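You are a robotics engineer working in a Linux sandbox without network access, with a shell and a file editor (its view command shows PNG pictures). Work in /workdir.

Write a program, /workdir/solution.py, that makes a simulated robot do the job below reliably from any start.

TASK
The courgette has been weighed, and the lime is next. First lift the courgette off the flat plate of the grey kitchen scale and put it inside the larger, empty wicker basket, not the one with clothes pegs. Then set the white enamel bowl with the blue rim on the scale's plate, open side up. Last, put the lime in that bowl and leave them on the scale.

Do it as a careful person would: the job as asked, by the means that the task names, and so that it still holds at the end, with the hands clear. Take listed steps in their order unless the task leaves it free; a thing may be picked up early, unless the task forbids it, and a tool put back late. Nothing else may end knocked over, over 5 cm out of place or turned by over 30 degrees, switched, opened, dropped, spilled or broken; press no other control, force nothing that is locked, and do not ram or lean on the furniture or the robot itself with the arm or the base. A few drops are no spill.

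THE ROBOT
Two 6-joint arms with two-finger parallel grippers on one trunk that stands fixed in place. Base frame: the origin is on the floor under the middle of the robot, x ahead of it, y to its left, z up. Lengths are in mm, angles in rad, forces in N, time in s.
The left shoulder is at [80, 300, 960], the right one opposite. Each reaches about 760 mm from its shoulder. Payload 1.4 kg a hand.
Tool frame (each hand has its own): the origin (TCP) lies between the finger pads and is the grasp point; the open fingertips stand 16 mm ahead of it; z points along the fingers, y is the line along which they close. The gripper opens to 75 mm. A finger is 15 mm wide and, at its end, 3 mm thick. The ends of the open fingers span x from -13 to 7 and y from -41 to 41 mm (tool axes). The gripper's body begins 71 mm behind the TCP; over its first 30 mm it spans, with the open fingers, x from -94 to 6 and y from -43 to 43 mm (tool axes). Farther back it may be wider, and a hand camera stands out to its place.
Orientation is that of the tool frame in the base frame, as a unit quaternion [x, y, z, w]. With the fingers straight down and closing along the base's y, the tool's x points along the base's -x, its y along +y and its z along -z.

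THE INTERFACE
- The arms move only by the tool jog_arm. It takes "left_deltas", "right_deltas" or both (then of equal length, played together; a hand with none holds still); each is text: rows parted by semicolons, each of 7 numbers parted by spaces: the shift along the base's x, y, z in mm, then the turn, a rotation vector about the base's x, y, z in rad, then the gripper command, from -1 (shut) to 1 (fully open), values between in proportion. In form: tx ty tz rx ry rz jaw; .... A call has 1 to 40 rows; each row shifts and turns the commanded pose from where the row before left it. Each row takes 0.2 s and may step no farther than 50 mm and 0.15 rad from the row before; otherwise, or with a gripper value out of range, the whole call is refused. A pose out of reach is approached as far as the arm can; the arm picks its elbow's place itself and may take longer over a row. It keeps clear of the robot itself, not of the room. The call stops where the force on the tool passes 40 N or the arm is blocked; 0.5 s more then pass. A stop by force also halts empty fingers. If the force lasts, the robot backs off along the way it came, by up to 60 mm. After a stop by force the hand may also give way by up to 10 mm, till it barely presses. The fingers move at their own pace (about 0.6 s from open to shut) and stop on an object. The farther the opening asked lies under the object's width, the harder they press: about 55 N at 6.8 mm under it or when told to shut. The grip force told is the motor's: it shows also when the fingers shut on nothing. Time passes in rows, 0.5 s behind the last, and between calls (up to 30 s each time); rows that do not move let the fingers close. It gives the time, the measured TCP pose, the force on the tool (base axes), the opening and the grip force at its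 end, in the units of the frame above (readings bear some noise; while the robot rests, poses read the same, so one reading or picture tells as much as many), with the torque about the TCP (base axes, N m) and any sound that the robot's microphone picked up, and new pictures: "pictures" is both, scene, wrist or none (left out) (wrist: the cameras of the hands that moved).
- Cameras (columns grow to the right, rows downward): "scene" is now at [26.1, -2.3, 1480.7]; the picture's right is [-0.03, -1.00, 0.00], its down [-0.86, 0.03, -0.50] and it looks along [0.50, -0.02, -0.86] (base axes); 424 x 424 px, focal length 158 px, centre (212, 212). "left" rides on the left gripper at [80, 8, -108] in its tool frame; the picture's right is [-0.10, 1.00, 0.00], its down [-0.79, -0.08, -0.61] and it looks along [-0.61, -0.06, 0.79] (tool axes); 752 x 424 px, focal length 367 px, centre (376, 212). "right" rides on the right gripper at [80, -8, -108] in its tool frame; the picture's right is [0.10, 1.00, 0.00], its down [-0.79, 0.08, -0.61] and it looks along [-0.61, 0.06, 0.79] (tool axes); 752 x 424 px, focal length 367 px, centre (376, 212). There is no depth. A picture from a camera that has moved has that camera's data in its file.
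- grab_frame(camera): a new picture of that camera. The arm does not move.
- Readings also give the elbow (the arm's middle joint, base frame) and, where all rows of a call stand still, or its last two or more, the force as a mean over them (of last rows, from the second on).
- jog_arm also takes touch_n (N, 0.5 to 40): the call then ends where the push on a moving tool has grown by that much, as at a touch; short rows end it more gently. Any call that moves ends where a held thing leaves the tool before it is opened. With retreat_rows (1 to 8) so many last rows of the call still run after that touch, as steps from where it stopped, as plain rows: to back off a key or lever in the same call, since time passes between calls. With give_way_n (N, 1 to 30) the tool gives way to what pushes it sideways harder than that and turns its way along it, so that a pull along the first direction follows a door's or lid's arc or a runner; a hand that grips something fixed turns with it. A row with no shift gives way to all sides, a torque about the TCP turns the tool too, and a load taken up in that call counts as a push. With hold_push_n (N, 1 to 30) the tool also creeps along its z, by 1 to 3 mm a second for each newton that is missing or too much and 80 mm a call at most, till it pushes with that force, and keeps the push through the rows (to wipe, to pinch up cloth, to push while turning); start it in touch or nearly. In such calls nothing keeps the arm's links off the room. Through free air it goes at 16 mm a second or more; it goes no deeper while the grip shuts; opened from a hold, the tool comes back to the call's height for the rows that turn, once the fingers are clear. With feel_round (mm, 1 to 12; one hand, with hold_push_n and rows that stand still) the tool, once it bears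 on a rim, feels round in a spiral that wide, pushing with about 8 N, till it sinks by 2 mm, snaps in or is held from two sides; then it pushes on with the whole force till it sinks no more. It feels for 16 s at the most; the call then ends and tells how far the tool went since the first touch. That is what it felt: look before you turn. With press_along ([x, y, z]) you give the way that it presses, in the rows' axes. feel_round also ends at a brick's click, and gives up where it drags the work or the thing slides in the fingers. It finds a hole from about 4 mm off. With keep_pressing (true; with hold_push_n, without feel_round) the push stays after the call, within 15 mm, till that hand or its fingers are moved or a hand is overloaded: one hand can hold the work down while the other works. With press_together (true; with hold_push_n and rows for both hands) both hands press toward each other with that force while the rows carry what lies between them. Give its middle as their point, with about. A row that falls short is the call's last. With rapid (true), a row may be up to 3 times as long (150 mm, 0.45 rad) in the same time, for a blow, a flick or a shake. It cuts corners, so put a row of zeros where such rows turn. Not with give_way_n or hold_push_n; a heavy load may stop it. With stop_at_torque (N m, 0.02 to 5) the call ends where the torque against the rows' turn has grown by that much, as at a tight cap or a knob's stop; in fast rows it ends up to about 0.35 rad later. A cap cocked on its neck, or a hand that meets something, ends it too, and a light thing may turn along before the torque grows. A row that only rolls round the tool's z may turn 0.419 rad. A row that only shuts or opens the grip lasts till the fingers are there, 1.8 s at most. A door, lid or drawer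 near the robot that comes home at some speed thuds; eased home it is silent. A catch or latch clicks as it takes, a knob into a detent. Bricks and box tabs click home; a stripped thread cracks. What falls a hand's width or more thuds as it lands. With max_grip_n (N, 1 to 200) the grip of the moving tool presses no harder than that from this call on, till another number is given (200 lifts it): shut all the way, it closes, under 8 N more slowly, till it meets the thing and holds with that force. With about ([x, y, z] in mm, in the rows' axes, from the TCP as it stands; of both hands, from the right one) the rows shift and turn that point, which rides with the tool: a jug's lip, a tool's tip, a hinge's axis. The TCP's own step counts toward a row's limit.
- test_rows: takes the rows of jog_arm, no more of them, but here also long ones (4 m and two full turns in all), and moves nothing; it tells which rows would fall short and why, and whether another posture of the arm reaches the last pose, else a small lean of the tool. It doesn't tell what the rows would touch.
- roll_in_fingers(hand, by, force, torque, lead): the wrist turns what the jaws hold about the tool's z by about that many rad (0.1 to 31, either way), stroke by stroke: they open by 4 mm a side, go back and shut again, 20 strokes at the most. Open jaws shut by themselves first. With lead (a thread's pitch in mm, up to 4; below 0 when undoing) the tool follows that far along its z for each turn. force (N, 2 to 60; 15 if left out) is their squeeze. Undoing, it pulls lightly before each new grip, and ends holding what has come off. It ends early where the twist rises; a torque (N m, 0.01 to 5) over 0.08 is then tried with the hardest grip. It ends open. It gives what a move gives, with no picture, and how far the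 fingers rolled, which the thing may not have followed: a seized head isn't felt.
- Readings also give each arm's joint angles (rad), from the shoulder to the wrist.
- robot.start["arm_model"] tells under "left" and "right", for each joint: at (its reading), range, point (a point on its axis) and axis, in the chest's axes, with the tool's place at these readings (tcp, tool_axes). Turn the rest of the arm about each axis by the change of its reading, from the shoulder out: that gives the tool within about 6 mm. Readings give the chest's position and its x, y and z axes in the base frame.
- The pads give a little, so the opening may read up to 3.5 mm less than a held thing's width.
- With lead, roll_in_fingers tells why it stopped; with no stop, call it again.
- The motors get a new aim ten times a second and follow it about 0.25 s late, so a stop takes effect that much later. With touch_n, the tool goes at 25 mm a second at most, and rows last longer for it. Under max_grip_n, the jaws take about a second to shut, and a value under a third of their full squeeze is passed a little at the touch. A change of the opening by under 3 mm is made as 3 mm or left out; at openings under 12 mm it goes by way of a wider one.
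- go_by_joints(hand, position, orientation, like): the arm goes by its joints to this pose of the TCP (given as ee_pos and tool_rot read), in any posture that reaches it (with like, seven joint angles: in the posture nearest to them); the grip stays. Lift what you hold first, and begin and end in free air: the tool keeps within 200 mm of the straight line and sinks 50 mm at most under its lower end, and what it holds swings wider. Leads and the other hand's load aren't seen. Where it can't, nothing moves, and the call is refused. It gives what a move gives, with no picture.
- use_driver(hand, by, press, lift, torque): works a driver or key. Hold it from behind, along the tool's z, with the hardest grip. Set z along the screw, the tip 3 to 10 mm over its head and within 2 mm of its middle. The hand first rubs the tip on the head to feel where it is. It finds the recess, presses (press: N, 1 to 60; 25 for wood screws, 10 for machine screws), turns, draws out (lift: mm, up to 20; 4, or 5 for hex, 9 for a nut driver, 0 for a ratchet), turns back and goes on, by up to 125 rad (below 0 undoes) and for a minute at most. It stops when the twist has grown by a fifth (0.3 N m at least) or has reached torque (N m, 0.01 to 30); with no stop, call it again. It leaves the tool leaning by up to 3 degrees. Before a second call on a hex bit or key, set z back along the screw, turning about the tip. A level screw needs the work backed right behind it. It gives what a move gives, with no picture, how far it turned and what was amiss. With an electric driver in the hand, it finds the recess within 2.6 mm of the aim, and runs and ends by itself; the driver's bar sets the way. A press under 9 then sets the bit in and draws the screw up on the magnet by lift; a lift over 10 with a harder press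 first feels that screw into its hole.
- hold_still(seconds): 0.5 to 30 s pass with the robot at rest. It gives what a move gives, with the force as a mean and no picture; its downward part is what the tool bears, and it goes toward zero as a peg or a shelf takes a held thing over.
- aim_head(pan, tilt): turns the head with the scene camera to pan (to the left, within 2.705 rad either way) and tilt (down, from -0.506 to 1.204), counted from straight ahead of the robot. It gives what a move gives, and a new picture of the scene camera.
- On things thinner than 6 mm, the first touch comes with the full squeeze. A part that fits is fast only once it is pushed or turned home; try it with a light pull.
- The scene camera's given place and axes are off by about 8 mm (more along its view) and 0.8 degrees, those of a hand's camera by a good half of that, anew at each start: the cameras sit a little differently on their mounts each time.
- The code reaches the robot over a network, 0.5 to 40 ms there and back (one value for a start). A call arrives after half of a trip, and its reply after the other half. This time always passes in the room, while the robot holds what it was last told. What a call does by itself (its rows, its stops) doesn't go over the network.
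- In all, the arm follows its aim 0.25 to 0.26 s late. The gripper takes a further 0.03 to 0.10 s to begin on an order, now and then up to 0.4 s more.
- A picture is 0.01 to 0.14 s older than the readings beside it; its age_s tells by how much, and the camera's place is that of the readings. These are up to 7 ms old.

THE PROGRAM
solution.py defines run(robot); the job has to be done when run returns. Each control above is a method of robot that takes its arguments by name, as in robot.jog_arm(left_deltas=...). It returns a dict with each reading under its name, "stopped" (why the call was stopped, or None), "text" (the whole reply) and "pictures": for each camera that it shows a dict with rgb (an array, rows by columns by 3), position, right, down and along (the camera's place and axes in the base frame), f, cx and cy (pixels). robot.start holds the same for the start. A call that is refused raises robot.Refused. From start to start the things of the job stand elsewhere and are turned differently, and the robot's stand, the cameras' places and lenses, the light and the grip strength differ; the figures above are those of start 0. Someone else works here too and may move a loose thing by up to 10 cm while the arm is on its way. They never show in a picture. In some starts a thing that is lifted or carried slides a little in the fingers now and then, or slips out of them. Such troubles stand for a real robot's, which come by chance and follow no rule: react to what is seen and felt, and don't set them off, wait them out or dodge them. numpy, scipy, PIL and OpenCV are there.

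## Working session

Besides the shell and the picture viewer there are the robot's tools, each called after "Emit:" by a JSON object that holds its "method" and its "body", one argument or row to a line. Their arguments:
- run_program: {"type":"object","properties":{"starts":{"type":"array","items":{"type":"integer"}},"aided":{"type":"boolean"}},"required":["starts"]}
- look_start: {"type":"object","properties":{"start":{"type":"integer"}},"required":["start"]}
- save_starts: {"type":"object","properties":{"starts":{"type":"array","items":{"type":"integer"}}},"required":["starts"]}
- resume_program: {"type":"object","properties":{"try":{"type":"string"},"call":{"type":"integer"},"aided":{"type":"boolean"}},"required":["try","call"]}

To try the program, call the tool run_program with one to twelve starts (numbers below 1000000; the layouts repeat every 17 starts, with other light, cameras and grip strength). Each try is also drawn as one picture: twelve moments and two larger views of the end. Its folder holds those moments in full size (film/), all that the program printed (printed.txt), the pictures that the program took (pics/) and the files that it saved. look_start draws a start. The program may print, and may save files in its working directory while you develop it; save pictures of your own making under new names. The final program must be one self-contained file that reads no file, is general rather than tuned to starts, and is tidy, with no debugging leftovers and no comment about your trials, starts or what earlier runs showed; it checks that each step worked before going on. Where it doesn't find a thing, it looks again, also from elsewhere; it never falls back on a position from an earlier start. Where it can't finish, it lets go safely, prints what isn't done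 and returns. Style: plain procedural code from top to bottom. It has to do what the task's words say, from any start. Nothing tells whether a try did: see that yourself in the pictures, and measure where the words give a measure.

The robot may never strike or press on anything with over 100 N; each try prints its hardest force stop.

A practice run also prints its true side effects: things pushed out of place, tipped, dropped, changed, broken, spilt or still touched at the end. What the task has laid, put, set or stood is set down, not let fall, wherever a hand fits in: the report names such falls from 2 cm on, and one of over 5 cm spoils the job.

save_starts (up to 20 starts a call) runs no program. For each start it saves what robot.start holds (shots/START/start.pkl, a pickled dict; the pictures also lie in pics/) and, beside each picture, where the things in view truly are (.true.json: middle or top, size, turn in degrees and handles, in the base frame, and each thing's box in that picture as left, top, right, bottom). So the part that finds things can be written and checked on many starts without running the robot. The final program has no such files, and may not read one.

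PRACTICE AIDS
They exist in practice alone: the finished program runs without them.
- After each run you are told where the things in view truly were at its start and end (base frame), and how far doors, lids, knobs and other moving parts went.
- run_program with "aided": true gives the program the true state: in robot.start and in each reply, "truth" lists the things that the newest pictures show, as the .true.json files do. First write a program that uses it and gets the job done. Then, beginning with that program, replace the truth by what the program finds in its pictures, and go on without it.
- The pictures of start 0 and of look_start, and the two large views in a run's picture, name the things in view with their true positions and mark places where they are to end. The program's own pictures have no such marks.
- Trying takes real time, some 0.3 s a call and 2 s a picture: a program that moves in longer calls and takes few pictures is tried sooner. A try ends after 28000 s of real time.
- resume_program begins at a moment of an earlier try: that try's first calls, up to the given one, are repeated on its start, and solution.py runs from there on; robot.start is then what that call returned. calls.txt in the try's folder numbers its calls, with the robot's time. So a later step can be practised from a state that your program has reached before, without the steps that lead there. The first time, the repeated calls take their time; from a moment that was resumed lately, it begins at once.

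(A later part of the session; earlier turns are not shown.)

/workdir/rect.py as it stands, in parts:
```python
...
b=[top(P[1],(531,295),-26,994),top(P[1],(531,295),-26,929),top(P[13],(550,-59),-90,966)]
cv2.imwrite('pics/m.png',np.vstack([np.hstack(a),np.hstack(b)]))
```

```bash
cd /workdir; sed -n '/=== move bowl/,$p' runs/009_start21/log.txt | cut -c1-175 | head -48; grep -H STOP runs/009*/log.txt | cut -c1-250
```

```text
=== move bowl {'courgette': [567.0, -348.0, 952.0], 'basket': [558.0, -346.0, 965.0], 'bowl': [614.0, 368.0, 961.0], 'lime': [612.0, 117.0, 948.0], 'scale': [590.0, -34.0, 934
    true co[567, -348, 952] y97 t107 ba[558, -346, 965] y79 t0 bo[614, 368, 961] y152 t0 li[612, 117, 948] y160 t0 sc[590, -34, 934] y-90 t0
  plan left bowl 3.2 [537.5 368.  981.5] tilt 22 lean -20 slant -10
  plan right bowl inf
 82.3 l travel<pick 13 [ 512.   382.4 1052.3] lag [-0.2  1.4  1.4] op 55.0 0 bo[614, 368, 961] y152 t0 
  look bowl [0. 0. 0.]
  follow [537.5 368.  981.5] tilt 22 lean -20 slant -10
 83.7 l slide<pick 4 [ 523.9  375.6 1019.6] lag [0.2 1.7 0.6] op 55.0 0 bo[614, 368, 961] y152 t0 
  look bowl [0. 0. 0.]
 85.5 l slide<pick 6 [537.9 366.3 984.2] lag [0.  0.4 5.2] op 55.0 0 bo[614, 368, 961] y152 t0 
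 88.7 l set_fingers<pick 3 [542.6 366.5 982.8] lag [4.7 0.6 3.8] op 6.0 31 bo[610, 367, 961] y153 t1 
 91.0 l lift<pick 6 [ 531.   365.2 1009.2] lag [ -3.    0.5 -14.2] op 2.7 31 bo[608, 363, 961] y156 t0 
 95.3 l travel<put 19 [ 525.3  -17.  1029.3] lag [ -6.7   5.3 -13.1] op 2.7 32 bo[609, -22, 983] y147 t5 
  look scale [ 0. -1.  0.]
 96.5 l travel<put 3 [ 525.5  -17.6 1029.3] lag [-7.   5.9 -9.2] op 2.7 31 bo[609, -22, 983] y147 t4 
 97.7 l settle<put 3 [ 534.6  -23.8 1028.9] lag [-6.3  6.5 -5.6] op 2.7 32 bo[619, -28, 984] y148 t6 
  lower to [ 536.1  -25.6 1000.3] tilt 28 lean -25 slant -13
 98.8 l lift<lower 3 [ 541.8  -28.1 1027.8] lag [-0.9  3.3 11.5] op 2.7 32 bo[627, -32, 985] y148 t7 
 99.9 l lift<lower 3 [ 544.2  -29.3 1027.7] lag [ 0.9  2.5 19.5] op 2.7 32 bo[629, -33, 986] y148 t8 
101.4 l lift<lower 5 [ 551.4  -33.8 1025.8] lag [ 6.7 -1.3 40.9] op 2.7 32 bo[637, -38, 987] y148 t9 
103.0 l lift<lower 5 [ 558.1  -38.1 1024. ] lag [13.  -5.3 60.3] op 2.7 32 bo[645, -42, 988] y148 t11 
  lowered False co[567, -348, 952] y97 t107 ba[558, -346, 965] y79 t0 bo[645, -42, 988] y148 t11 li[587, 77, 948] y151 t109 sc[590, -35, 934] y-90 t0
104.8 l lift<put 6 [ 556.6  -37.2 1027.5] lag [13.6 -5.6 15.2] op 2.7 32 bo[644, -42, 988] y148 t11 
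106.3 l travel<put 5 [ 539.   -25.4 1029.4] lag [ 6.  -1.6 -5.3] op 2.7 31 bo[623, -32, 985] y148 t8 
  look scale [0. 0. 0.]
107.8 l travel<put 4 [ 529.1  -22.3 1029.3] lag [-3.8  1.5 -5.8] op 2.7 31 bo[613, -27, 984] y148 t5 
108.9 l settle<put 2 [ 532.4  -22.8 1028.6] lag [-5.5  3.1 -2.4] op 2.7 31 bo[616, -28, 984] y148 t6 
  lower to [ 536.1  -25.6 1000.3] tilt 28 lean -25 slant -13
110.0 l lift<lower 3 [ 536.5  -24.2 1027.7] lag [-3.1  2.7 14.9] op 2.7 32 bo[619, -30, 984] y148 t6 
111.1 l lift<lower 3 [ 540.8  -28.4 1026.9] lag [ 0.6 -1.2 22.1] op 2.7 32 bo[625, -33, 985] y148 t7 
112.6 l lift<lower 5 [ 546.6  -31.5 1025.7] lag [ 5.2 -3.6 43.4] op 2.7 32 bo[631, -37, 986] y148 t8 
114.1 l lift<lower 5 [ 554.8  -35.3 1024.1] lag [13.  -7.2 62.9] op 2.7 32 bo[640, -42, 988] y148 t10 
  lowered False co[567, -348, 952] y97 t107 ba[558, -346, 965] y79 t0 bo[640, -42, 988] y148 t10 li[587, 77, 948] y151 t109 sc[590, -35, 934] y-90 t0
115.8 l lift<put 6 [ 550.9  -33.  1026.8] lag [11.  -6.  17.1] op 2.7 32 bo[637, -40, 987] y148 t10 
117.2 l travel<put 4 [ 536.8  -26.  1029. ] lag [ 3.8 -2.2 -5.8] op 2.7 32 bo[621, -31, 985] y148 t7 
  look scale [0. 0. 0.]
118.6 l travel<put 4 [ 530.   -21.4 1029.1] lag [-2.9  2.4 -6. ] op 2.7 31 bo[613, -27, 984] y148 t5 
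119.5 l settle<put 2 [ 531.   -22.9 1028.8] lag [-5.9  3.9 -2.4] op 2.7 32 bo[615, -27, 984] y148 t5 
  lower to [ 536.1  -25.6 1000.3] tilt 28 lean -25 slant -13
120.7 l lift<lower 3 [ 535.9  -26.1 1027.8] lag [-2.8  1.7 14.8] op 2.7 32 bo[620, -30, 984] y148 t6 
121.8 l lift<lower 3 [ 538.6  -27.7 1027.4] lag [-0.7  0.4 22.4] op 2.7 32 bo[623, -32, 985] y148 t7 
123.3 l lift<lower 5 [ 544.6  -31.7 1025.9] lag [ 4.1 -2.9 44. ] op 2.7 32 bo[629, -36, 986] y148 t8 
124.9 l lift<lower 5 [ 551.9  -36.1 1023.9] lag [11.  -7.1 63.3] op 2.7 32 bo[637, -40, 987] y148 t10 
  lowered False co[567, -348, 952] y97 t107 ba[558, -346, 965] y79 t0 bo[637, -40, 987] y148 t10 li[587, 77, 948] y151 t109 sc[590, -35, 934] y-90 t0
126.6 l lift<put 6 [ 550.7  -34.7 1027.1] lag [11.7 -6.8 17.9] op 2.7 32 bo[637, -40, 987] y148 t10 
128.0 l travel<put 4 [ 536.4  -26.4 1029.6] lag [ 3.4 -2.6 -5.2] op 2.7 32 bo[621, -31, 985] y148 t7 
  look scale [0. 0. 0.]
129.3 l travel<put 4 [ 528.2  -21.5 1028.9] lag [-4.7  2.3 -6.2] op 2.7 32 bo[612, -26, 983] y148 t5 
runs/009_start20/log.txt: 66.0 l travel<put 19 [ 484.9  181.7 1059.1] lag [  1.8 253.3  13.2] op 0.0 28 bo[559, 225, 961] y80 t0 STOP stopped in row 8 (left hand): the held thing left the tool; the commanded pose is now the []
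runs/009_start20/log.txt: 84.7 l travel<put 14 [ 487.7  151.3 1063.4] lag [  3.1 218.   17.5] op 0.0 9 bo[542, 224, 961] y117 t0 STOP stopped in row 5 (left hand): the held thing left the tool; the commanded pose is now the []
runs/009_start21/log.txt: 31.1 r travel<put 28 [598.4 -30.2 997. ] lag [ 53.3 321.2 -68.4] op 25.2 0 co[641, -44, 963] y-100 t127 STOP stopped in row 1 (right hand): the held thing left the tool; the commanded pose is now the[]
runs/009_start22/log.txt: 33.8 r travel<put 18 [ 598.3 -106.  1048.9] lag [ 51.7 249.5 -42. ] op 25.2 0 co[596, -78, 967] y-106 t28 STOP stopped in row 8 (right hand): the held thing left the tool; the commanded pose is now the[]
runs/009_start23/log.txt: 34.1 r travel<put 16 [ 598.7 -224.7 1069.9] lag [ 28.6 233.3 -33.6] op 21.8 0 co[627, -175, 965] y-104 t90 STOP stopped in row 6 (right hand): the held thing left the tool; the commanded pose is now the[]
```

View /workdir/runs/009_start21/film.png

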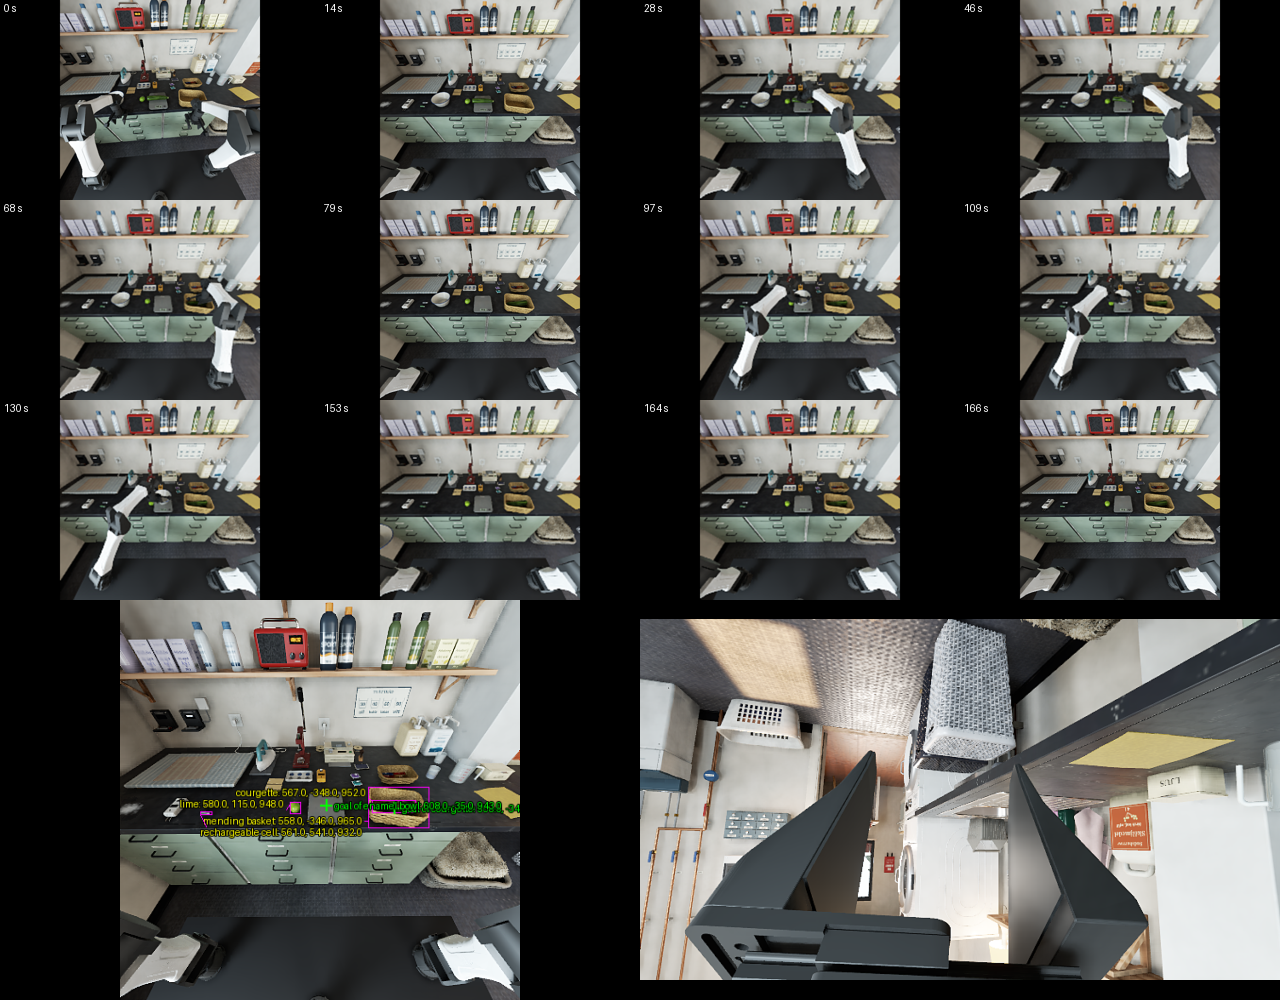

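```bash
cd /workdir; for s in 17 18 19 20 21 22 23 24 25; do echo "-- $s"; grep -A2 'set_fingers<pick' runs/009_start$s/log.txt | grep -v '^--' | grep -v look | cut -c1-140 | sed 's/lag \[[^]]*\]//; s/set_fingers<pick/grip/'; done
```

```text
-- 17
 29.7 r grip 3 [549.9 -49.4 965.8]  op 41.2 18 co[551, -59, 966] y-90 t1 
 31.7 r lift<pick 7 [543.4 -55.3 984.6]  op 41.2 18 co[544, -64, 983] y-91 t0 
 37.7 r travel<put 27 [ 540.  -456.8 1054.8]  op 41.2 19 co[533, -444, 1058] y119 t32 
 65.5 l grip 3 [460.9 281.  978.7]  op 6.2 50 bo[529, 309, 961] y-12 t0 
 67.4 l lift<pick 7 [ 443.9  280.9 1002. ]  op 6.0 50 bo[512, 308, 983] y-13 t1 
 71.2 l travel<put 16 [ 474.6  -36.7 1030.6]  op 6.0 49 bo[550, -36, 1010] y-35 t1 
100.9 r grip 3 [508.9  99.8 945.1]  op 44.5 14 li[507, 105, 948] y42 t6 
102.8 r lift<pick 7 [508.3  98.3 970. ]  op 44.5 14 li[507, 103, 972] y42 t6 
105.6 r travel<put 11 [ 559.3  -50.4 1052.5]  op 44.5 14 li[559, -46, 1057] y37 t6 
-- 18
 29.5 r grip 3 [602.7 -81.7 971.2]  op 40.6 21 co[602, -89, 966] y-91 t1 
 31.6 r lift<pick 8 [594.1 -85.2 981.7]  op 40.6 20 co[593, -92, 974] y-91 t0 
 35.4 r travel<put 16 [ 578.4 -389.7 1068.1]  op 40.6 20 co[576, -391, 1062] y-134 t6 
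 62.1 l grip 3 [568.9 396.7 978.4]  op 6.1 33 bo[554, 326, 961] y17 t1 
 64.0 l lift<pick 7 [563.7 401.1 998.8]  op 6.1 33 bo[550, 330, 977] y17 t2 
 68.5 l travel<put 20 [ 567.7   -8.3 1038.1]  op 6.1 33 bo[592, -74, 1019] y47 t6 
 98.3 r grip 3 [501.7  55.1 947.7]  op 44.2 16 li[502, 53, 948] y6 t1 
100.3 r lift<pick 7 [500.3  53.8 976.4]  op 44.2 16 li[500, 53, 975] y6 t3 
103.3 r travel<put 12 [ 604.8  -86.  1045.9]  op 44.2 15 li[603, -87, 1048] y18 t9 
-- 19
 29.8 r grip 3 [654.2  26.2 978.4]  op 40.2 18 co[664, 45, 966] y-97 t1 
 32.3 r lift<pick 8 [645.   23.3 988.4]  op 39.6 18 co[656, 41, 971] y-102 t3 
 36.8 r travel<put 17 [ 615.  -314.8 1058.8]  op 39.0 18 co[634, -300, 1041] y-141 t18 
 71.4 l grip 3 [695.6 414.1 985.1]  op 2.8 36 bo[725, 480, 962] y8 t1 
 73.3 l lift<pick 7 [685.2 410.8 992.1]  op 2.8 36 bo[713, 477, 964] y8 t3 
 77.7 l travel<put 19 [ 580.    11.3 1017.7]  op 2.8 36 bo[639, 53, 991] y-25 t2 
110.1 l grip 3 [548.6 179.  949.1]  op 44.6 15 li[546, 179, 948] y-113 t1 
112.0 l lift<pick 7 [546.2 180.3 978.6]  op 44.6 14 li[543, 180, 976] y-113 t4 
116.7 l travel<put 20 [ 657.8   50.7 1040.2]  op 44.6 15 li[659, 52, 1037] y1 t66 
-- 20
 29.2 r grip 3 [550.7 -87.9 974.2]  op 40.5 20 co[552, -94, 966] y-89 t1 
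 31.5 r lift<pick 9 [544.9 -89.5 992.5]  op 40.3 19 co[546, -95, 981] y-89 t2 
 35.5 r travel<put 17 [ 530.8 -405.4 1074.1]  op 40.0 19 co[534, -402, 1062] y-167 t12 
 61.5 l grip 3 [423.5 314.4 981.3]  op 9.9 31 bo[492, 341, 961] y117 t0 
 63.4 l lift<pick 7 [ 407.   313.1 1007.4]  op 9.8 32 bo[476, 342, 987] y117 t2 
 66.0 l travel<put 19 [ 484.9  181.7 1059.1]  op 0.0 28 bo[559, 225, 961] y80 t0 STOP stopped in row 8 (left hand): t
 81.0 l grip 3 [488.4 209.6 980.7]  op 7.0 41 bo[558, 236, 961] y92 t0 
 82.8 l lift<pick 7 [ 472.4  210.5 1003.8]  op 6.9 41 bo[541, 239, 981] y93 t1 
 84.7 l travel<put 14 [ 487.7  151.3 1063.4]  op 0.0 9 bo[542, 224, 961] y117 t0 STOP stopped in row 5 (left hand): t
 99.9 l grip 3 [470.4 207.7 981. ]  op 6.9 37 bo[540, 235, 961] y129 t0 
101.8 l lift<pick 7 [ 454.8  209.3 1005. ]  op 6.6 37 bo[523, 238, 982] y130 t1 
105.1 l travel<put 14 [ 478.2  -57.4 1030.1]  op 6.6 36 bo[553, -67, 1010] y97 t3 
132.8 l grip 3 [612.5  76.8 949.7]  op 44.4 14 li[613, 81, 948] y121 t3 
135.2 l lift<pick 7 [609.5  78.2 977.5]  op 44.2 15 li[610, 82, 974] y121 t3 
138.1 l travel<put 12 [ 575.9  -86.3 1052. ]  op 44.2 15 li[577, -81, 1046] y134 t17 
-- 21
 28.4 r grip 3 [601.8 -28.2 969.2]  op 40.7 19 co[601, -33, 966] y-95 t1 
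 30.4 r lift<pick 7 [597.  -30.5 990.3]  op 37.4 0 co[604, -38, 967] y-98 t27 
 31.1 r travel<put 28 [598.4 -30.2 997. ]  op 25.2 0 co[641, -44, 963] y-100 t127 STOP stopped in row 1 (right hand):
 53.1 r grip 3 [617.2 -35.5 968.6]  op 42.8 19 co[618, -40, 965] y-101 t64 
 55.0 r lift<pick 7 [608.4 -39.7 971.9]  op 42.8 19 co[608, -44, 967] y-101 t66 
 61.5 r travel<put 27 [ 539.8 -345.9 1062.5]  op 41.4 19 co[543, -344, 1056] y108 t115 
 88.7 l grip 3 [542.6 366.5 982.8]  op 6.0 31 bo[610, 367, 961] y153 t1 
 91.0 l lift<pick 6 [ 531.   365.2 1009.2]  op 2.7 31 bo[608, 363, 961] y156 t0 
 95.3 l travel<put 19 [ 525.3  -17.  1029.3]  op 2.7 32 bo[609, -22, 983] y147 t5 
-- 22
 29.5 r grip 3 [590.6  13.1 976.2]  op 40.9 20 co[592, 2, 966] y-94 t1 
 31.7 r lift<pick 8 [582.5   6.5 990.8]  op 40.6 19 co[583, -4, 978] y-95 t1 
 33.8 r travel<put 18 [ 598.3 -106.  1048.9]  op 25.2 0 co[596, -78, 967] y-106 t28 STOP stopped in row 8 (right hand
 55.0 r grip 3 [591.5 -63.2 970.2]  op 40.6 20 co[589, -75, 966] y-106 t4 
 57.1 r lift<pick 8 [583.4 -67.6 983.6]  op 40.6 20 co[581, -79, 977] y-107 t3 
 61.1 r travel<put 17 [ 560.3 -397.2 1066.3]  op 40.6 20 co[558, -397, 1058] y-139 t10 
 91.6 l grip 3 [431.9 342.6 981.1]  op 8.4 36 bo[505, 356, 963] y-21 t2 
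 93.5 l lift<pick 7 [ 416.5  338.8 1005.3]  op 8.4 36 bo[490, 351, 984] y-22 t1 
 97.3 l travel<put 16 [ 538.4   64.6 1033. ]  op 8.4 35 bo[575, 3, 1006] y-94 t3 
131.0 l grip 3 [552.9 173.7 949.9]  op 43.7 15 li[550, 174, 948] y1 t0 
132.7 l lift<pick 6 [551.5 174.7 982.6]  op 43.7 14 li[549, 175, 978] y1 t3 
135.9 l travel<put 13 [ 599.7  -13.2 1042.8]  op 43.7 14 li[601, -9, 1029] y-33 t35 
-- 23
 30.0 r grip 3 [ 600.1 -129.6  972.6]  op 39.8 20 co[603, -124, 966] y-89 t1 
 32.1 r lift<pick 8 [ 594.  -132.5  986.8]  op 39.8 19 co[597, -128, 977] y-89 t1 
 34.1 r travel<put 16 [ 598.7 -224.7 1069.9]  op 21.8 0 co[627, -175, 965] y-104 t90 STOP stopped in row 6 (right han
 53.3 r grip 3 [ 627.2 -182.1  973.1]  op 41.5 19 co[634, -176, 964] y-104 t102 
 55.4 r lift<pick 8 [ 617.8 -184.6  987.8]  op 41.5 20 co[625, -180, 976] y-104 t102 
 58.8 r travel<put 14 [ 571.7 -399.1 1087.7]  op 41.5 19 co[579, -395, 1075] y-109 t96 
 85.9 l grip 3 [500.2 191.  976.2]  op 6.1 42 bo[561, 231, 962] y133 t1 
 87.6 l lift<pick 6 [488.3 191.9 995.2]  op 6.1 41 bo[549, 232, 980] y133 t2 
 91.2 l travel<put 15 [ 508.8 -114.9 1033.4]  op 6.1 41 bo[581, -113, 1020] y105 t5 
124.8 r grip 3 [501.2  13.5 947.1]  op 43.9 14 li[501, 10, 948] y176 t3 
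126.8 r lift<pick 7 [500.1  12.3 977.8]  op 43.9 15 li[499, 9, 977] y176 t5 
130.1 r travel<put 11 [ 592.4 -126.1 1038.7]  op 43.2 15 li[587, -128, 1038] y-175 t12 
-- 24
 31.3 r grip 3 [ 549.9 -114.5  969.4]  op 41.0 19 co[551, -123, 966] y-90 t0 
 33.3 r lift<pick 7 [ 544.9 -116.6  986.2]  op 41.0 19 co[546, -125, 981] y-90 t1 
 37.0 r travel<put 16 [ 526.1 -437.3 1075.8]  op 41.0 18 co[527, -440, 1073] y-94 t14 
 69.4 l grip 3 [510.7 258.2 980.1]  op 5.3 33 bo[564, 308, 961] y-78 t0 
 71.4 l lift<pick 7 [ 496.9  257.8 1000.4]  op 5.3 34 bo[550, 307, 979] y-77 t1 
 75.7 l travel<put 19 [ 469.6 -119.6 1034. ]  op 5.3 34 bo[542, -107, 1009] y-112 t1 
106.9 r grip 3 [507.6 139.5 954.8]  op 46.7 16 li[500, 134, 948] y146 t1 
109.1 r lift<pick 8 [504.9 136.3 979.7]  op 46.7 16 li[497, 132, 970] y147 t3 
112.7 r travel<put 15 [ 561.4 -118.8 1056.6]  op 46.7 16 li[553, -122, 1054] y155 t13 
-- 25
 28.7 r grip 3 [552.5  68.7 969.5]  op 41.1 19 co[549, 72, 966] y-91 t0 
 30.6 r lift<pick 7 [544.9  62.7 974.9]  op 40.9 18 co[540, 67, 970] y-92 t2 
 34.8 r travel<put 18 [ 506.2 -296.8 1067.9]  op 40.4 18 co[501, -301, 1065] y-138 t19 
 61.4 l grip 3 [435.6 431.4 981.3]  op 8.8 32 bo[492, 466, 961] y-6 t1 
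 63.3 l lift<pick 7 [ 420.1  425.1 1004. ]  op 8.5 36 bo[475, 462, 980] y-5 t2 
 67.3 l travel<put 17 [ 471.2   81.  1035. ]  op 8.5 36 bo[543, 97, 1015] y-39 t1 
 96.6 l grip 3 [500.9 248.4 950.2]  op 43.9 15 li[499, 251, 948] y16 t3 
 98.4 l lift<pick 6 [500.6 248.1 984.3]  op 43.9 14 li[499, 251, 980] y16 t6 
101.2 l travel<put 11 [ 562.    93.5 1057.3]  op 43.9 15 li[564, 104, 1046] y-18 t29 
```

```bash
cd /workdir; cat > data.py <<'E'
import pickle,glob,cv2,numpy as np
def load(pat='runs/0*/log.pkl'):
    out=[]
    for f in sorted(glob.glob(pat)):
        L=pickle.load(open(f,'rb'))
        for i,e in enumerate(L):
            if isinstance(e,dict): e['id']='%s.%d'%(f.split('/')[1].replace('_start','s'),i); out.append(e)
    return out
def sheet(ims,cols,name='pics/m.png'):
    H=max(i.shape[0] for i in ims);W=max(i.shape[1] for i in ims)
    ims=[cv2.copyMakeBorder(i,0,H-i.shape[0],0,W-i.shape[1],0) for i in ims]
    while len(ims)%cols: ims.append(ims[0]*0)
    cv2.imwrite(name,np.vstack([np.hstack(ims[i:i+cols]) for i in range(0,len(ims),cols)]))
def label(im,t): cv2.putText(im,t,(3,13),0,.45,(0,255,255),1); return im
E
python - <<'E'
from data import *
D=[e for e in load() if e['kind']=='survey']
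print(len(D))
ims=[]
for e in D:
    if e['id'].endswith('.0') or e['id'] in('009s23.3','009s21.3'):
        p=e['pic']; print(e['id'],round(p['f']),np.round(p['position']))
        c=p['rgb'][165:255,95:335,::-1]
        ims.append(label(cv2.resize(c,None,fx=3,fy=3,interpolation=cv2.INTER_CUBIC),e['id']))
sheet(ims,2)
E
```

```text
47
008s16.0 166 [  44.   -0. 1505.]
009s17.0 201 [  45.   -0. 1505.]
009s18.0 203 [  44.    0. 1505.]
009s19.0 182 [  45.   -0. 1505.]
009s20.0 177 [  44.   -0. 1505.]
009s21.0 170 [  44.   -0. 1505.]
009s21.3 170 [  44.   -0. 1505.]
009s22.0 189 [  44.   -0. 1505.]
009s23.0 189 [  45.    0. 1505.]
009s23.3 189 [  45.    0. 1505.]
009s24.0 195 [  45.   -0. 1505.]
009s25.0 203 [  44.    0. 1504.]
```

View /workdir/pics/m.png

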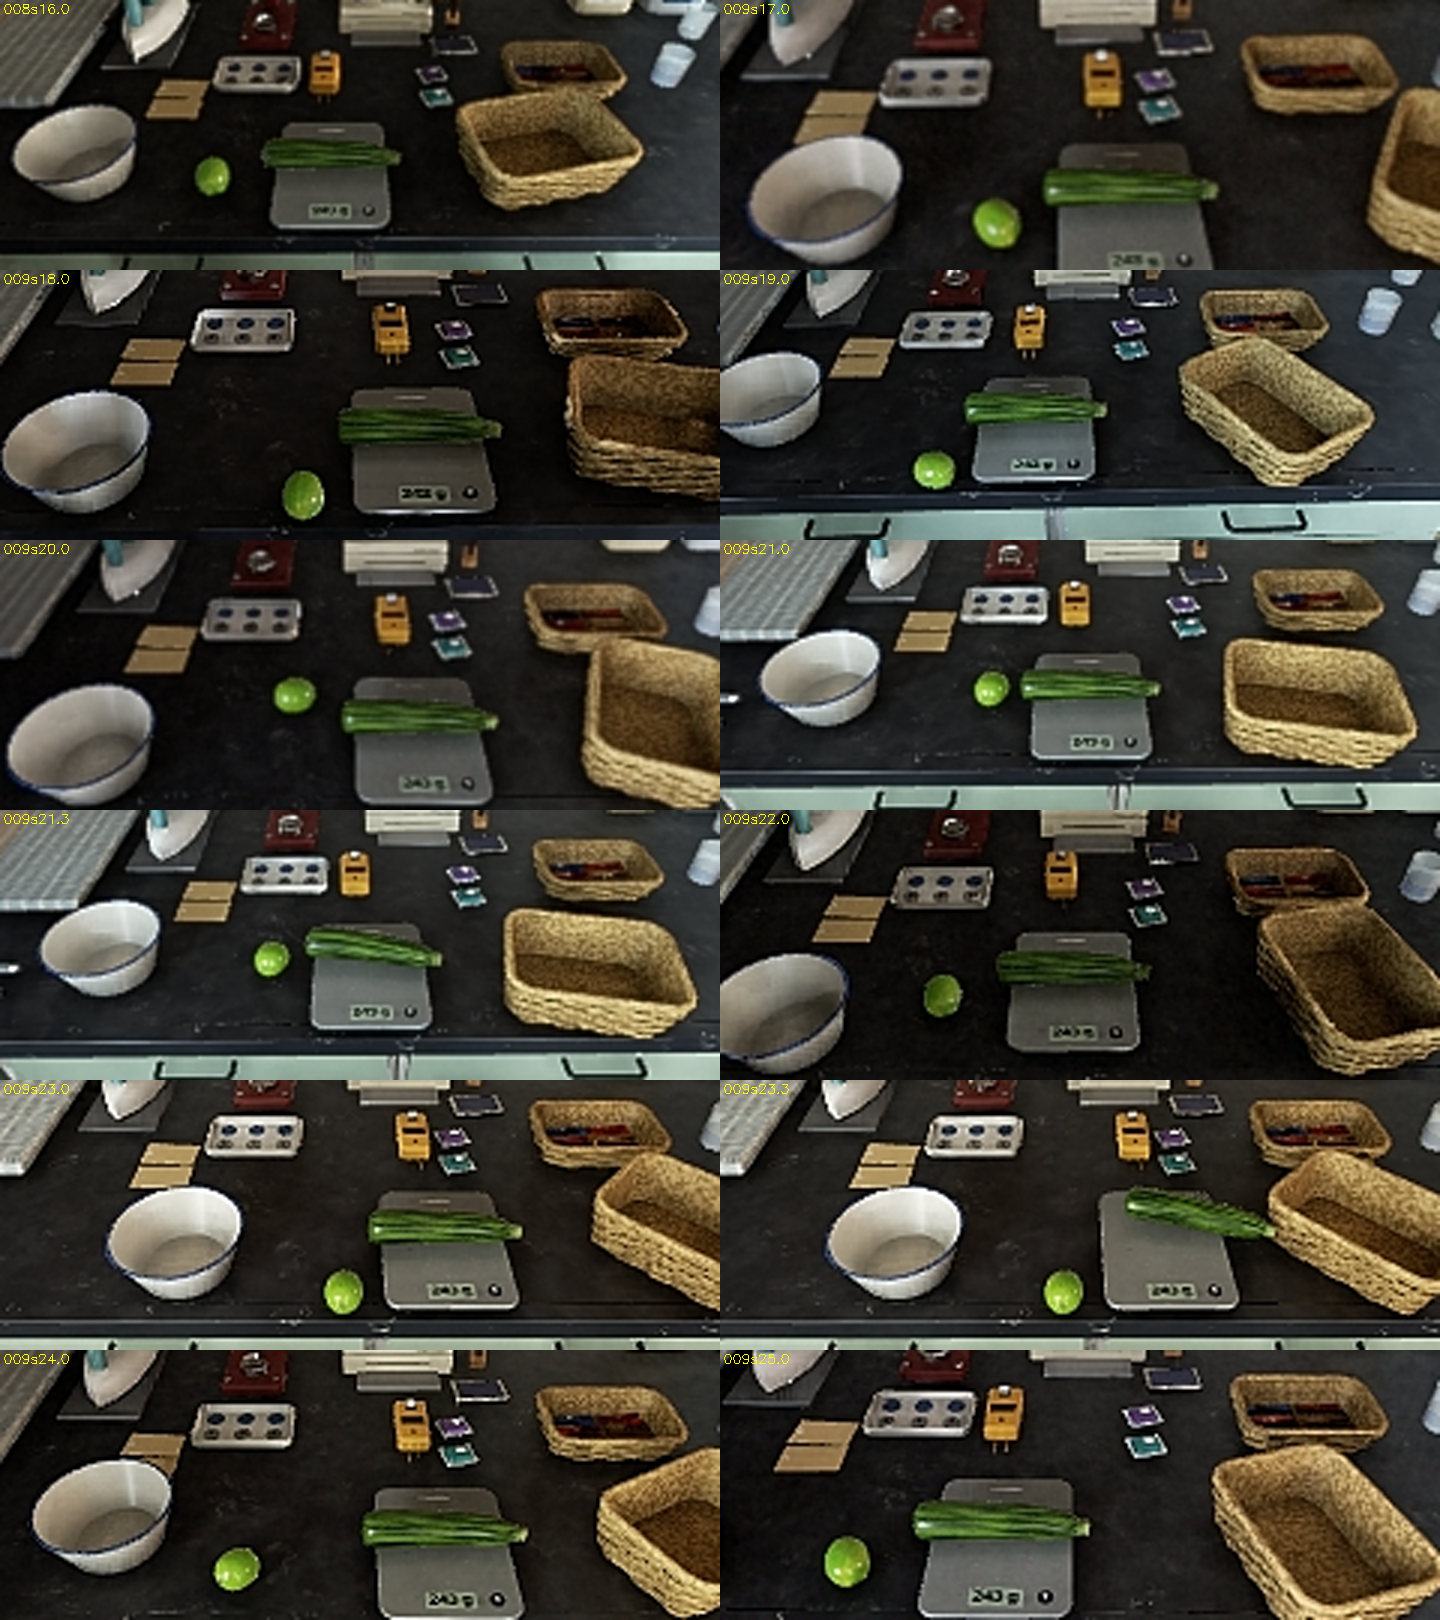

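```bash
cd /workdir; python - <<'E'
from data import *
D=[e for e in load() if e['kind']=='close']
ims=[];seen=set()
for n in ('basket','scale'):
  for e in D:
    k=(e['id'].split('.')[0],n)
    if e['name']==n and k not in seen and k[0]!='008s16':
        seen.add(k)
        ims.append(label(cv2.resize(e['pic']['rgb'][::-1,::-1,::-1].copy(),None,fx=.6,fy=.6,interpolation=cv2.INTER_AREA),e['id']))
sheet(ims,3)
E
```

```text
(no output)
```

View /workdir/pics/m.png

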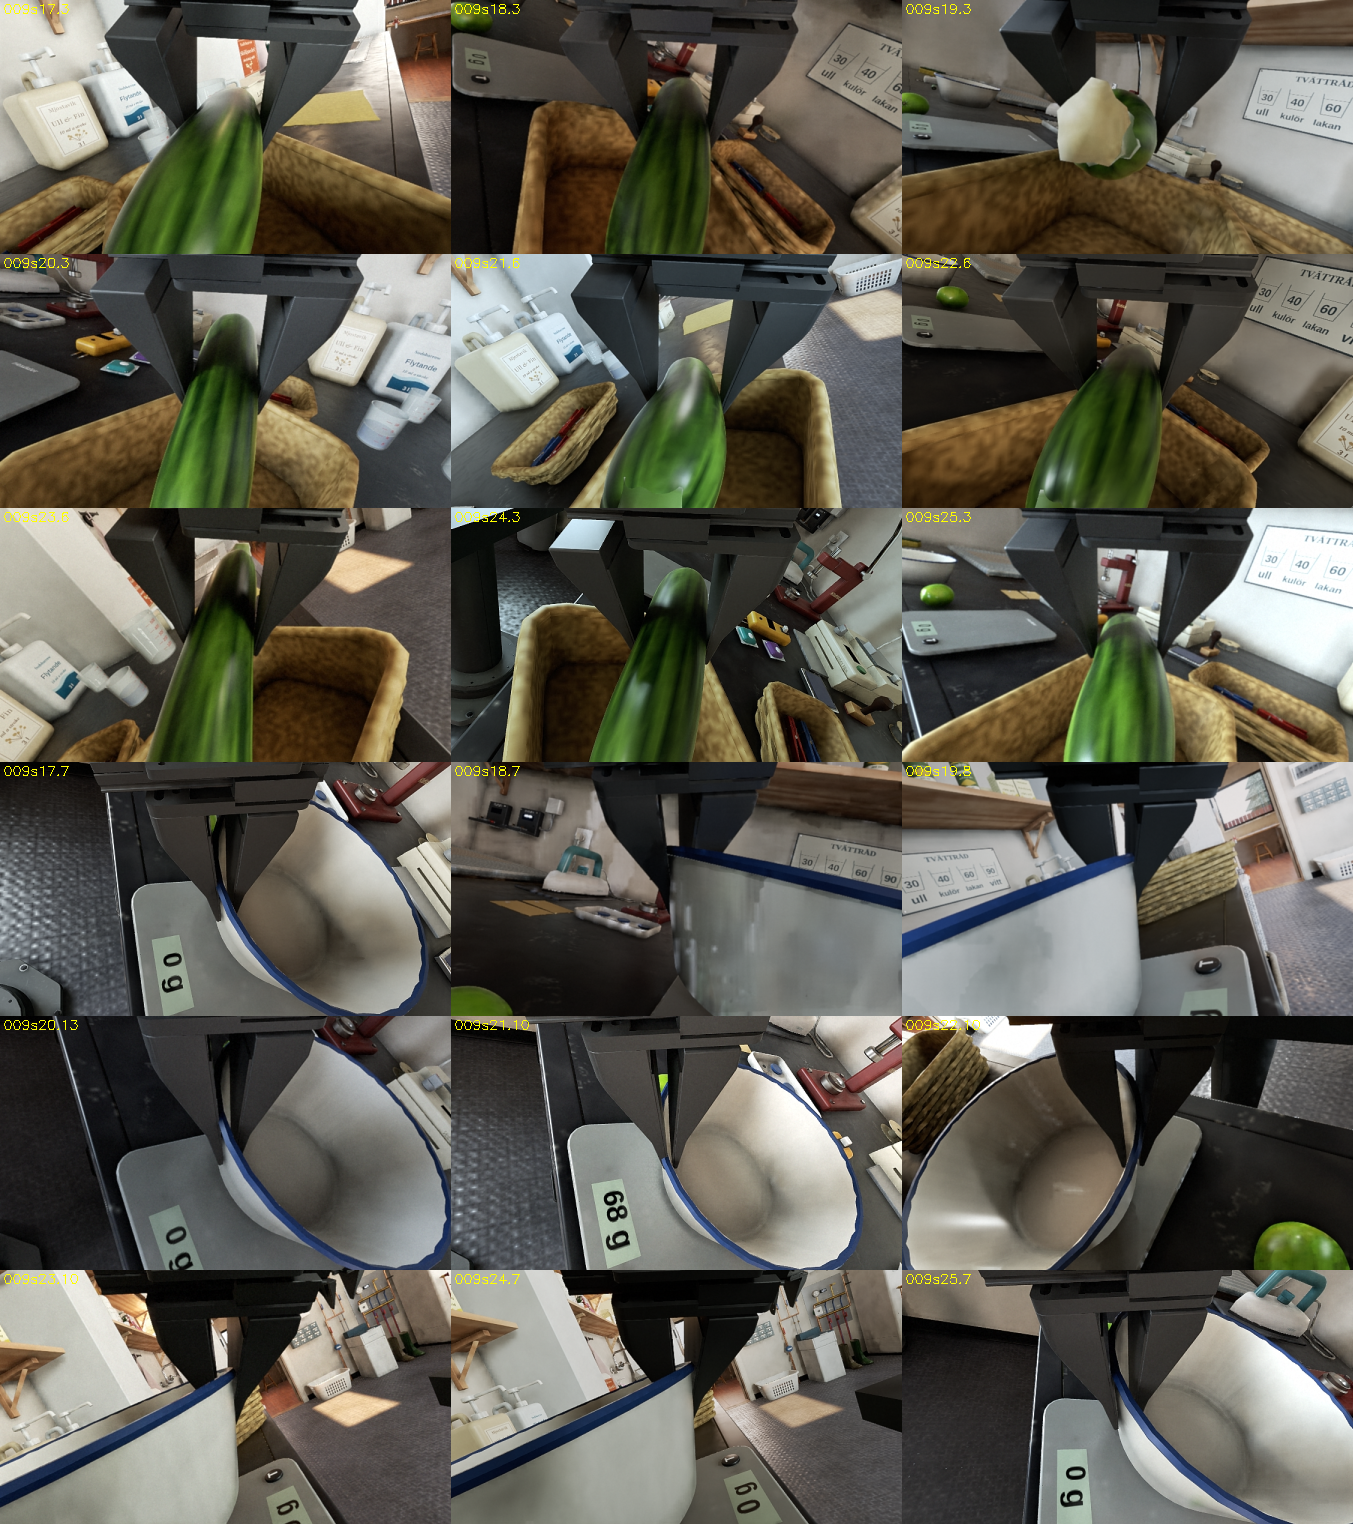

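```bash
cd /workdir; cat > feat.py <<'E'
from data import *
def ramp(v,a,b): return np.clip((v-a)/(b-a),0,1)
def feats(rgb):
    im=cv2.GaussianBlur(rgb.astype(np.float32),(0,0),0.7)
    grey=(np.ptp(im,axis=2)<0.35*im.max(2))&(im.max(2)>25)&(im.max(2)<240)
    gain=np.median(im[grey]/im[grey].mean(1,keepdims=True),0)
    r,g,b=np.moveaxis(im/gain,2,0)
    green=np.minimum(g-.65*r-.35*b,g-b)/(g+10)
    wick=np.minimum(r-b,2*(g-b))/(r+10)
    blue=(b-np.maximum(r,g))/(b+10)
    return np.dstack([ramp(blue,.05,.3),ramp(green,.08,.3),ramp(wick,.2,.45)*(1-ramp(green,.08,.3))])
if __name__=='__main__':
    D={e['id']:e for e in load()}
    import sys
    ims=[]
    for i in sys.argv[1:]:
        e=D[i]; im=e['pic']['rgb']; f=(feats(im)*255).astype(np.uint8)
        both=[im[:,:,::-1],f]
        both=[cv2.resize(x[::-1,::-1].copy(),None,fx=.5,fy=.5,interpolation=cv2.INTER_AREA) if e['kind']=='close' else cv2.resize(x[150:270,100:313].copy(),(376,212)) for x in both]
        ims+=[label(both[0],i),both[1]]
    sheet(ims,4)
E
python feat.py 009s17.1 009s18.2 009s22.2 009s21.2 009s19.2 009s24.2 009s22.10 009s18.6 009s19.7 009s23.9 009s22.0 009s19.0 009s20.3 009s18.3
```

```text
(no output)
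```

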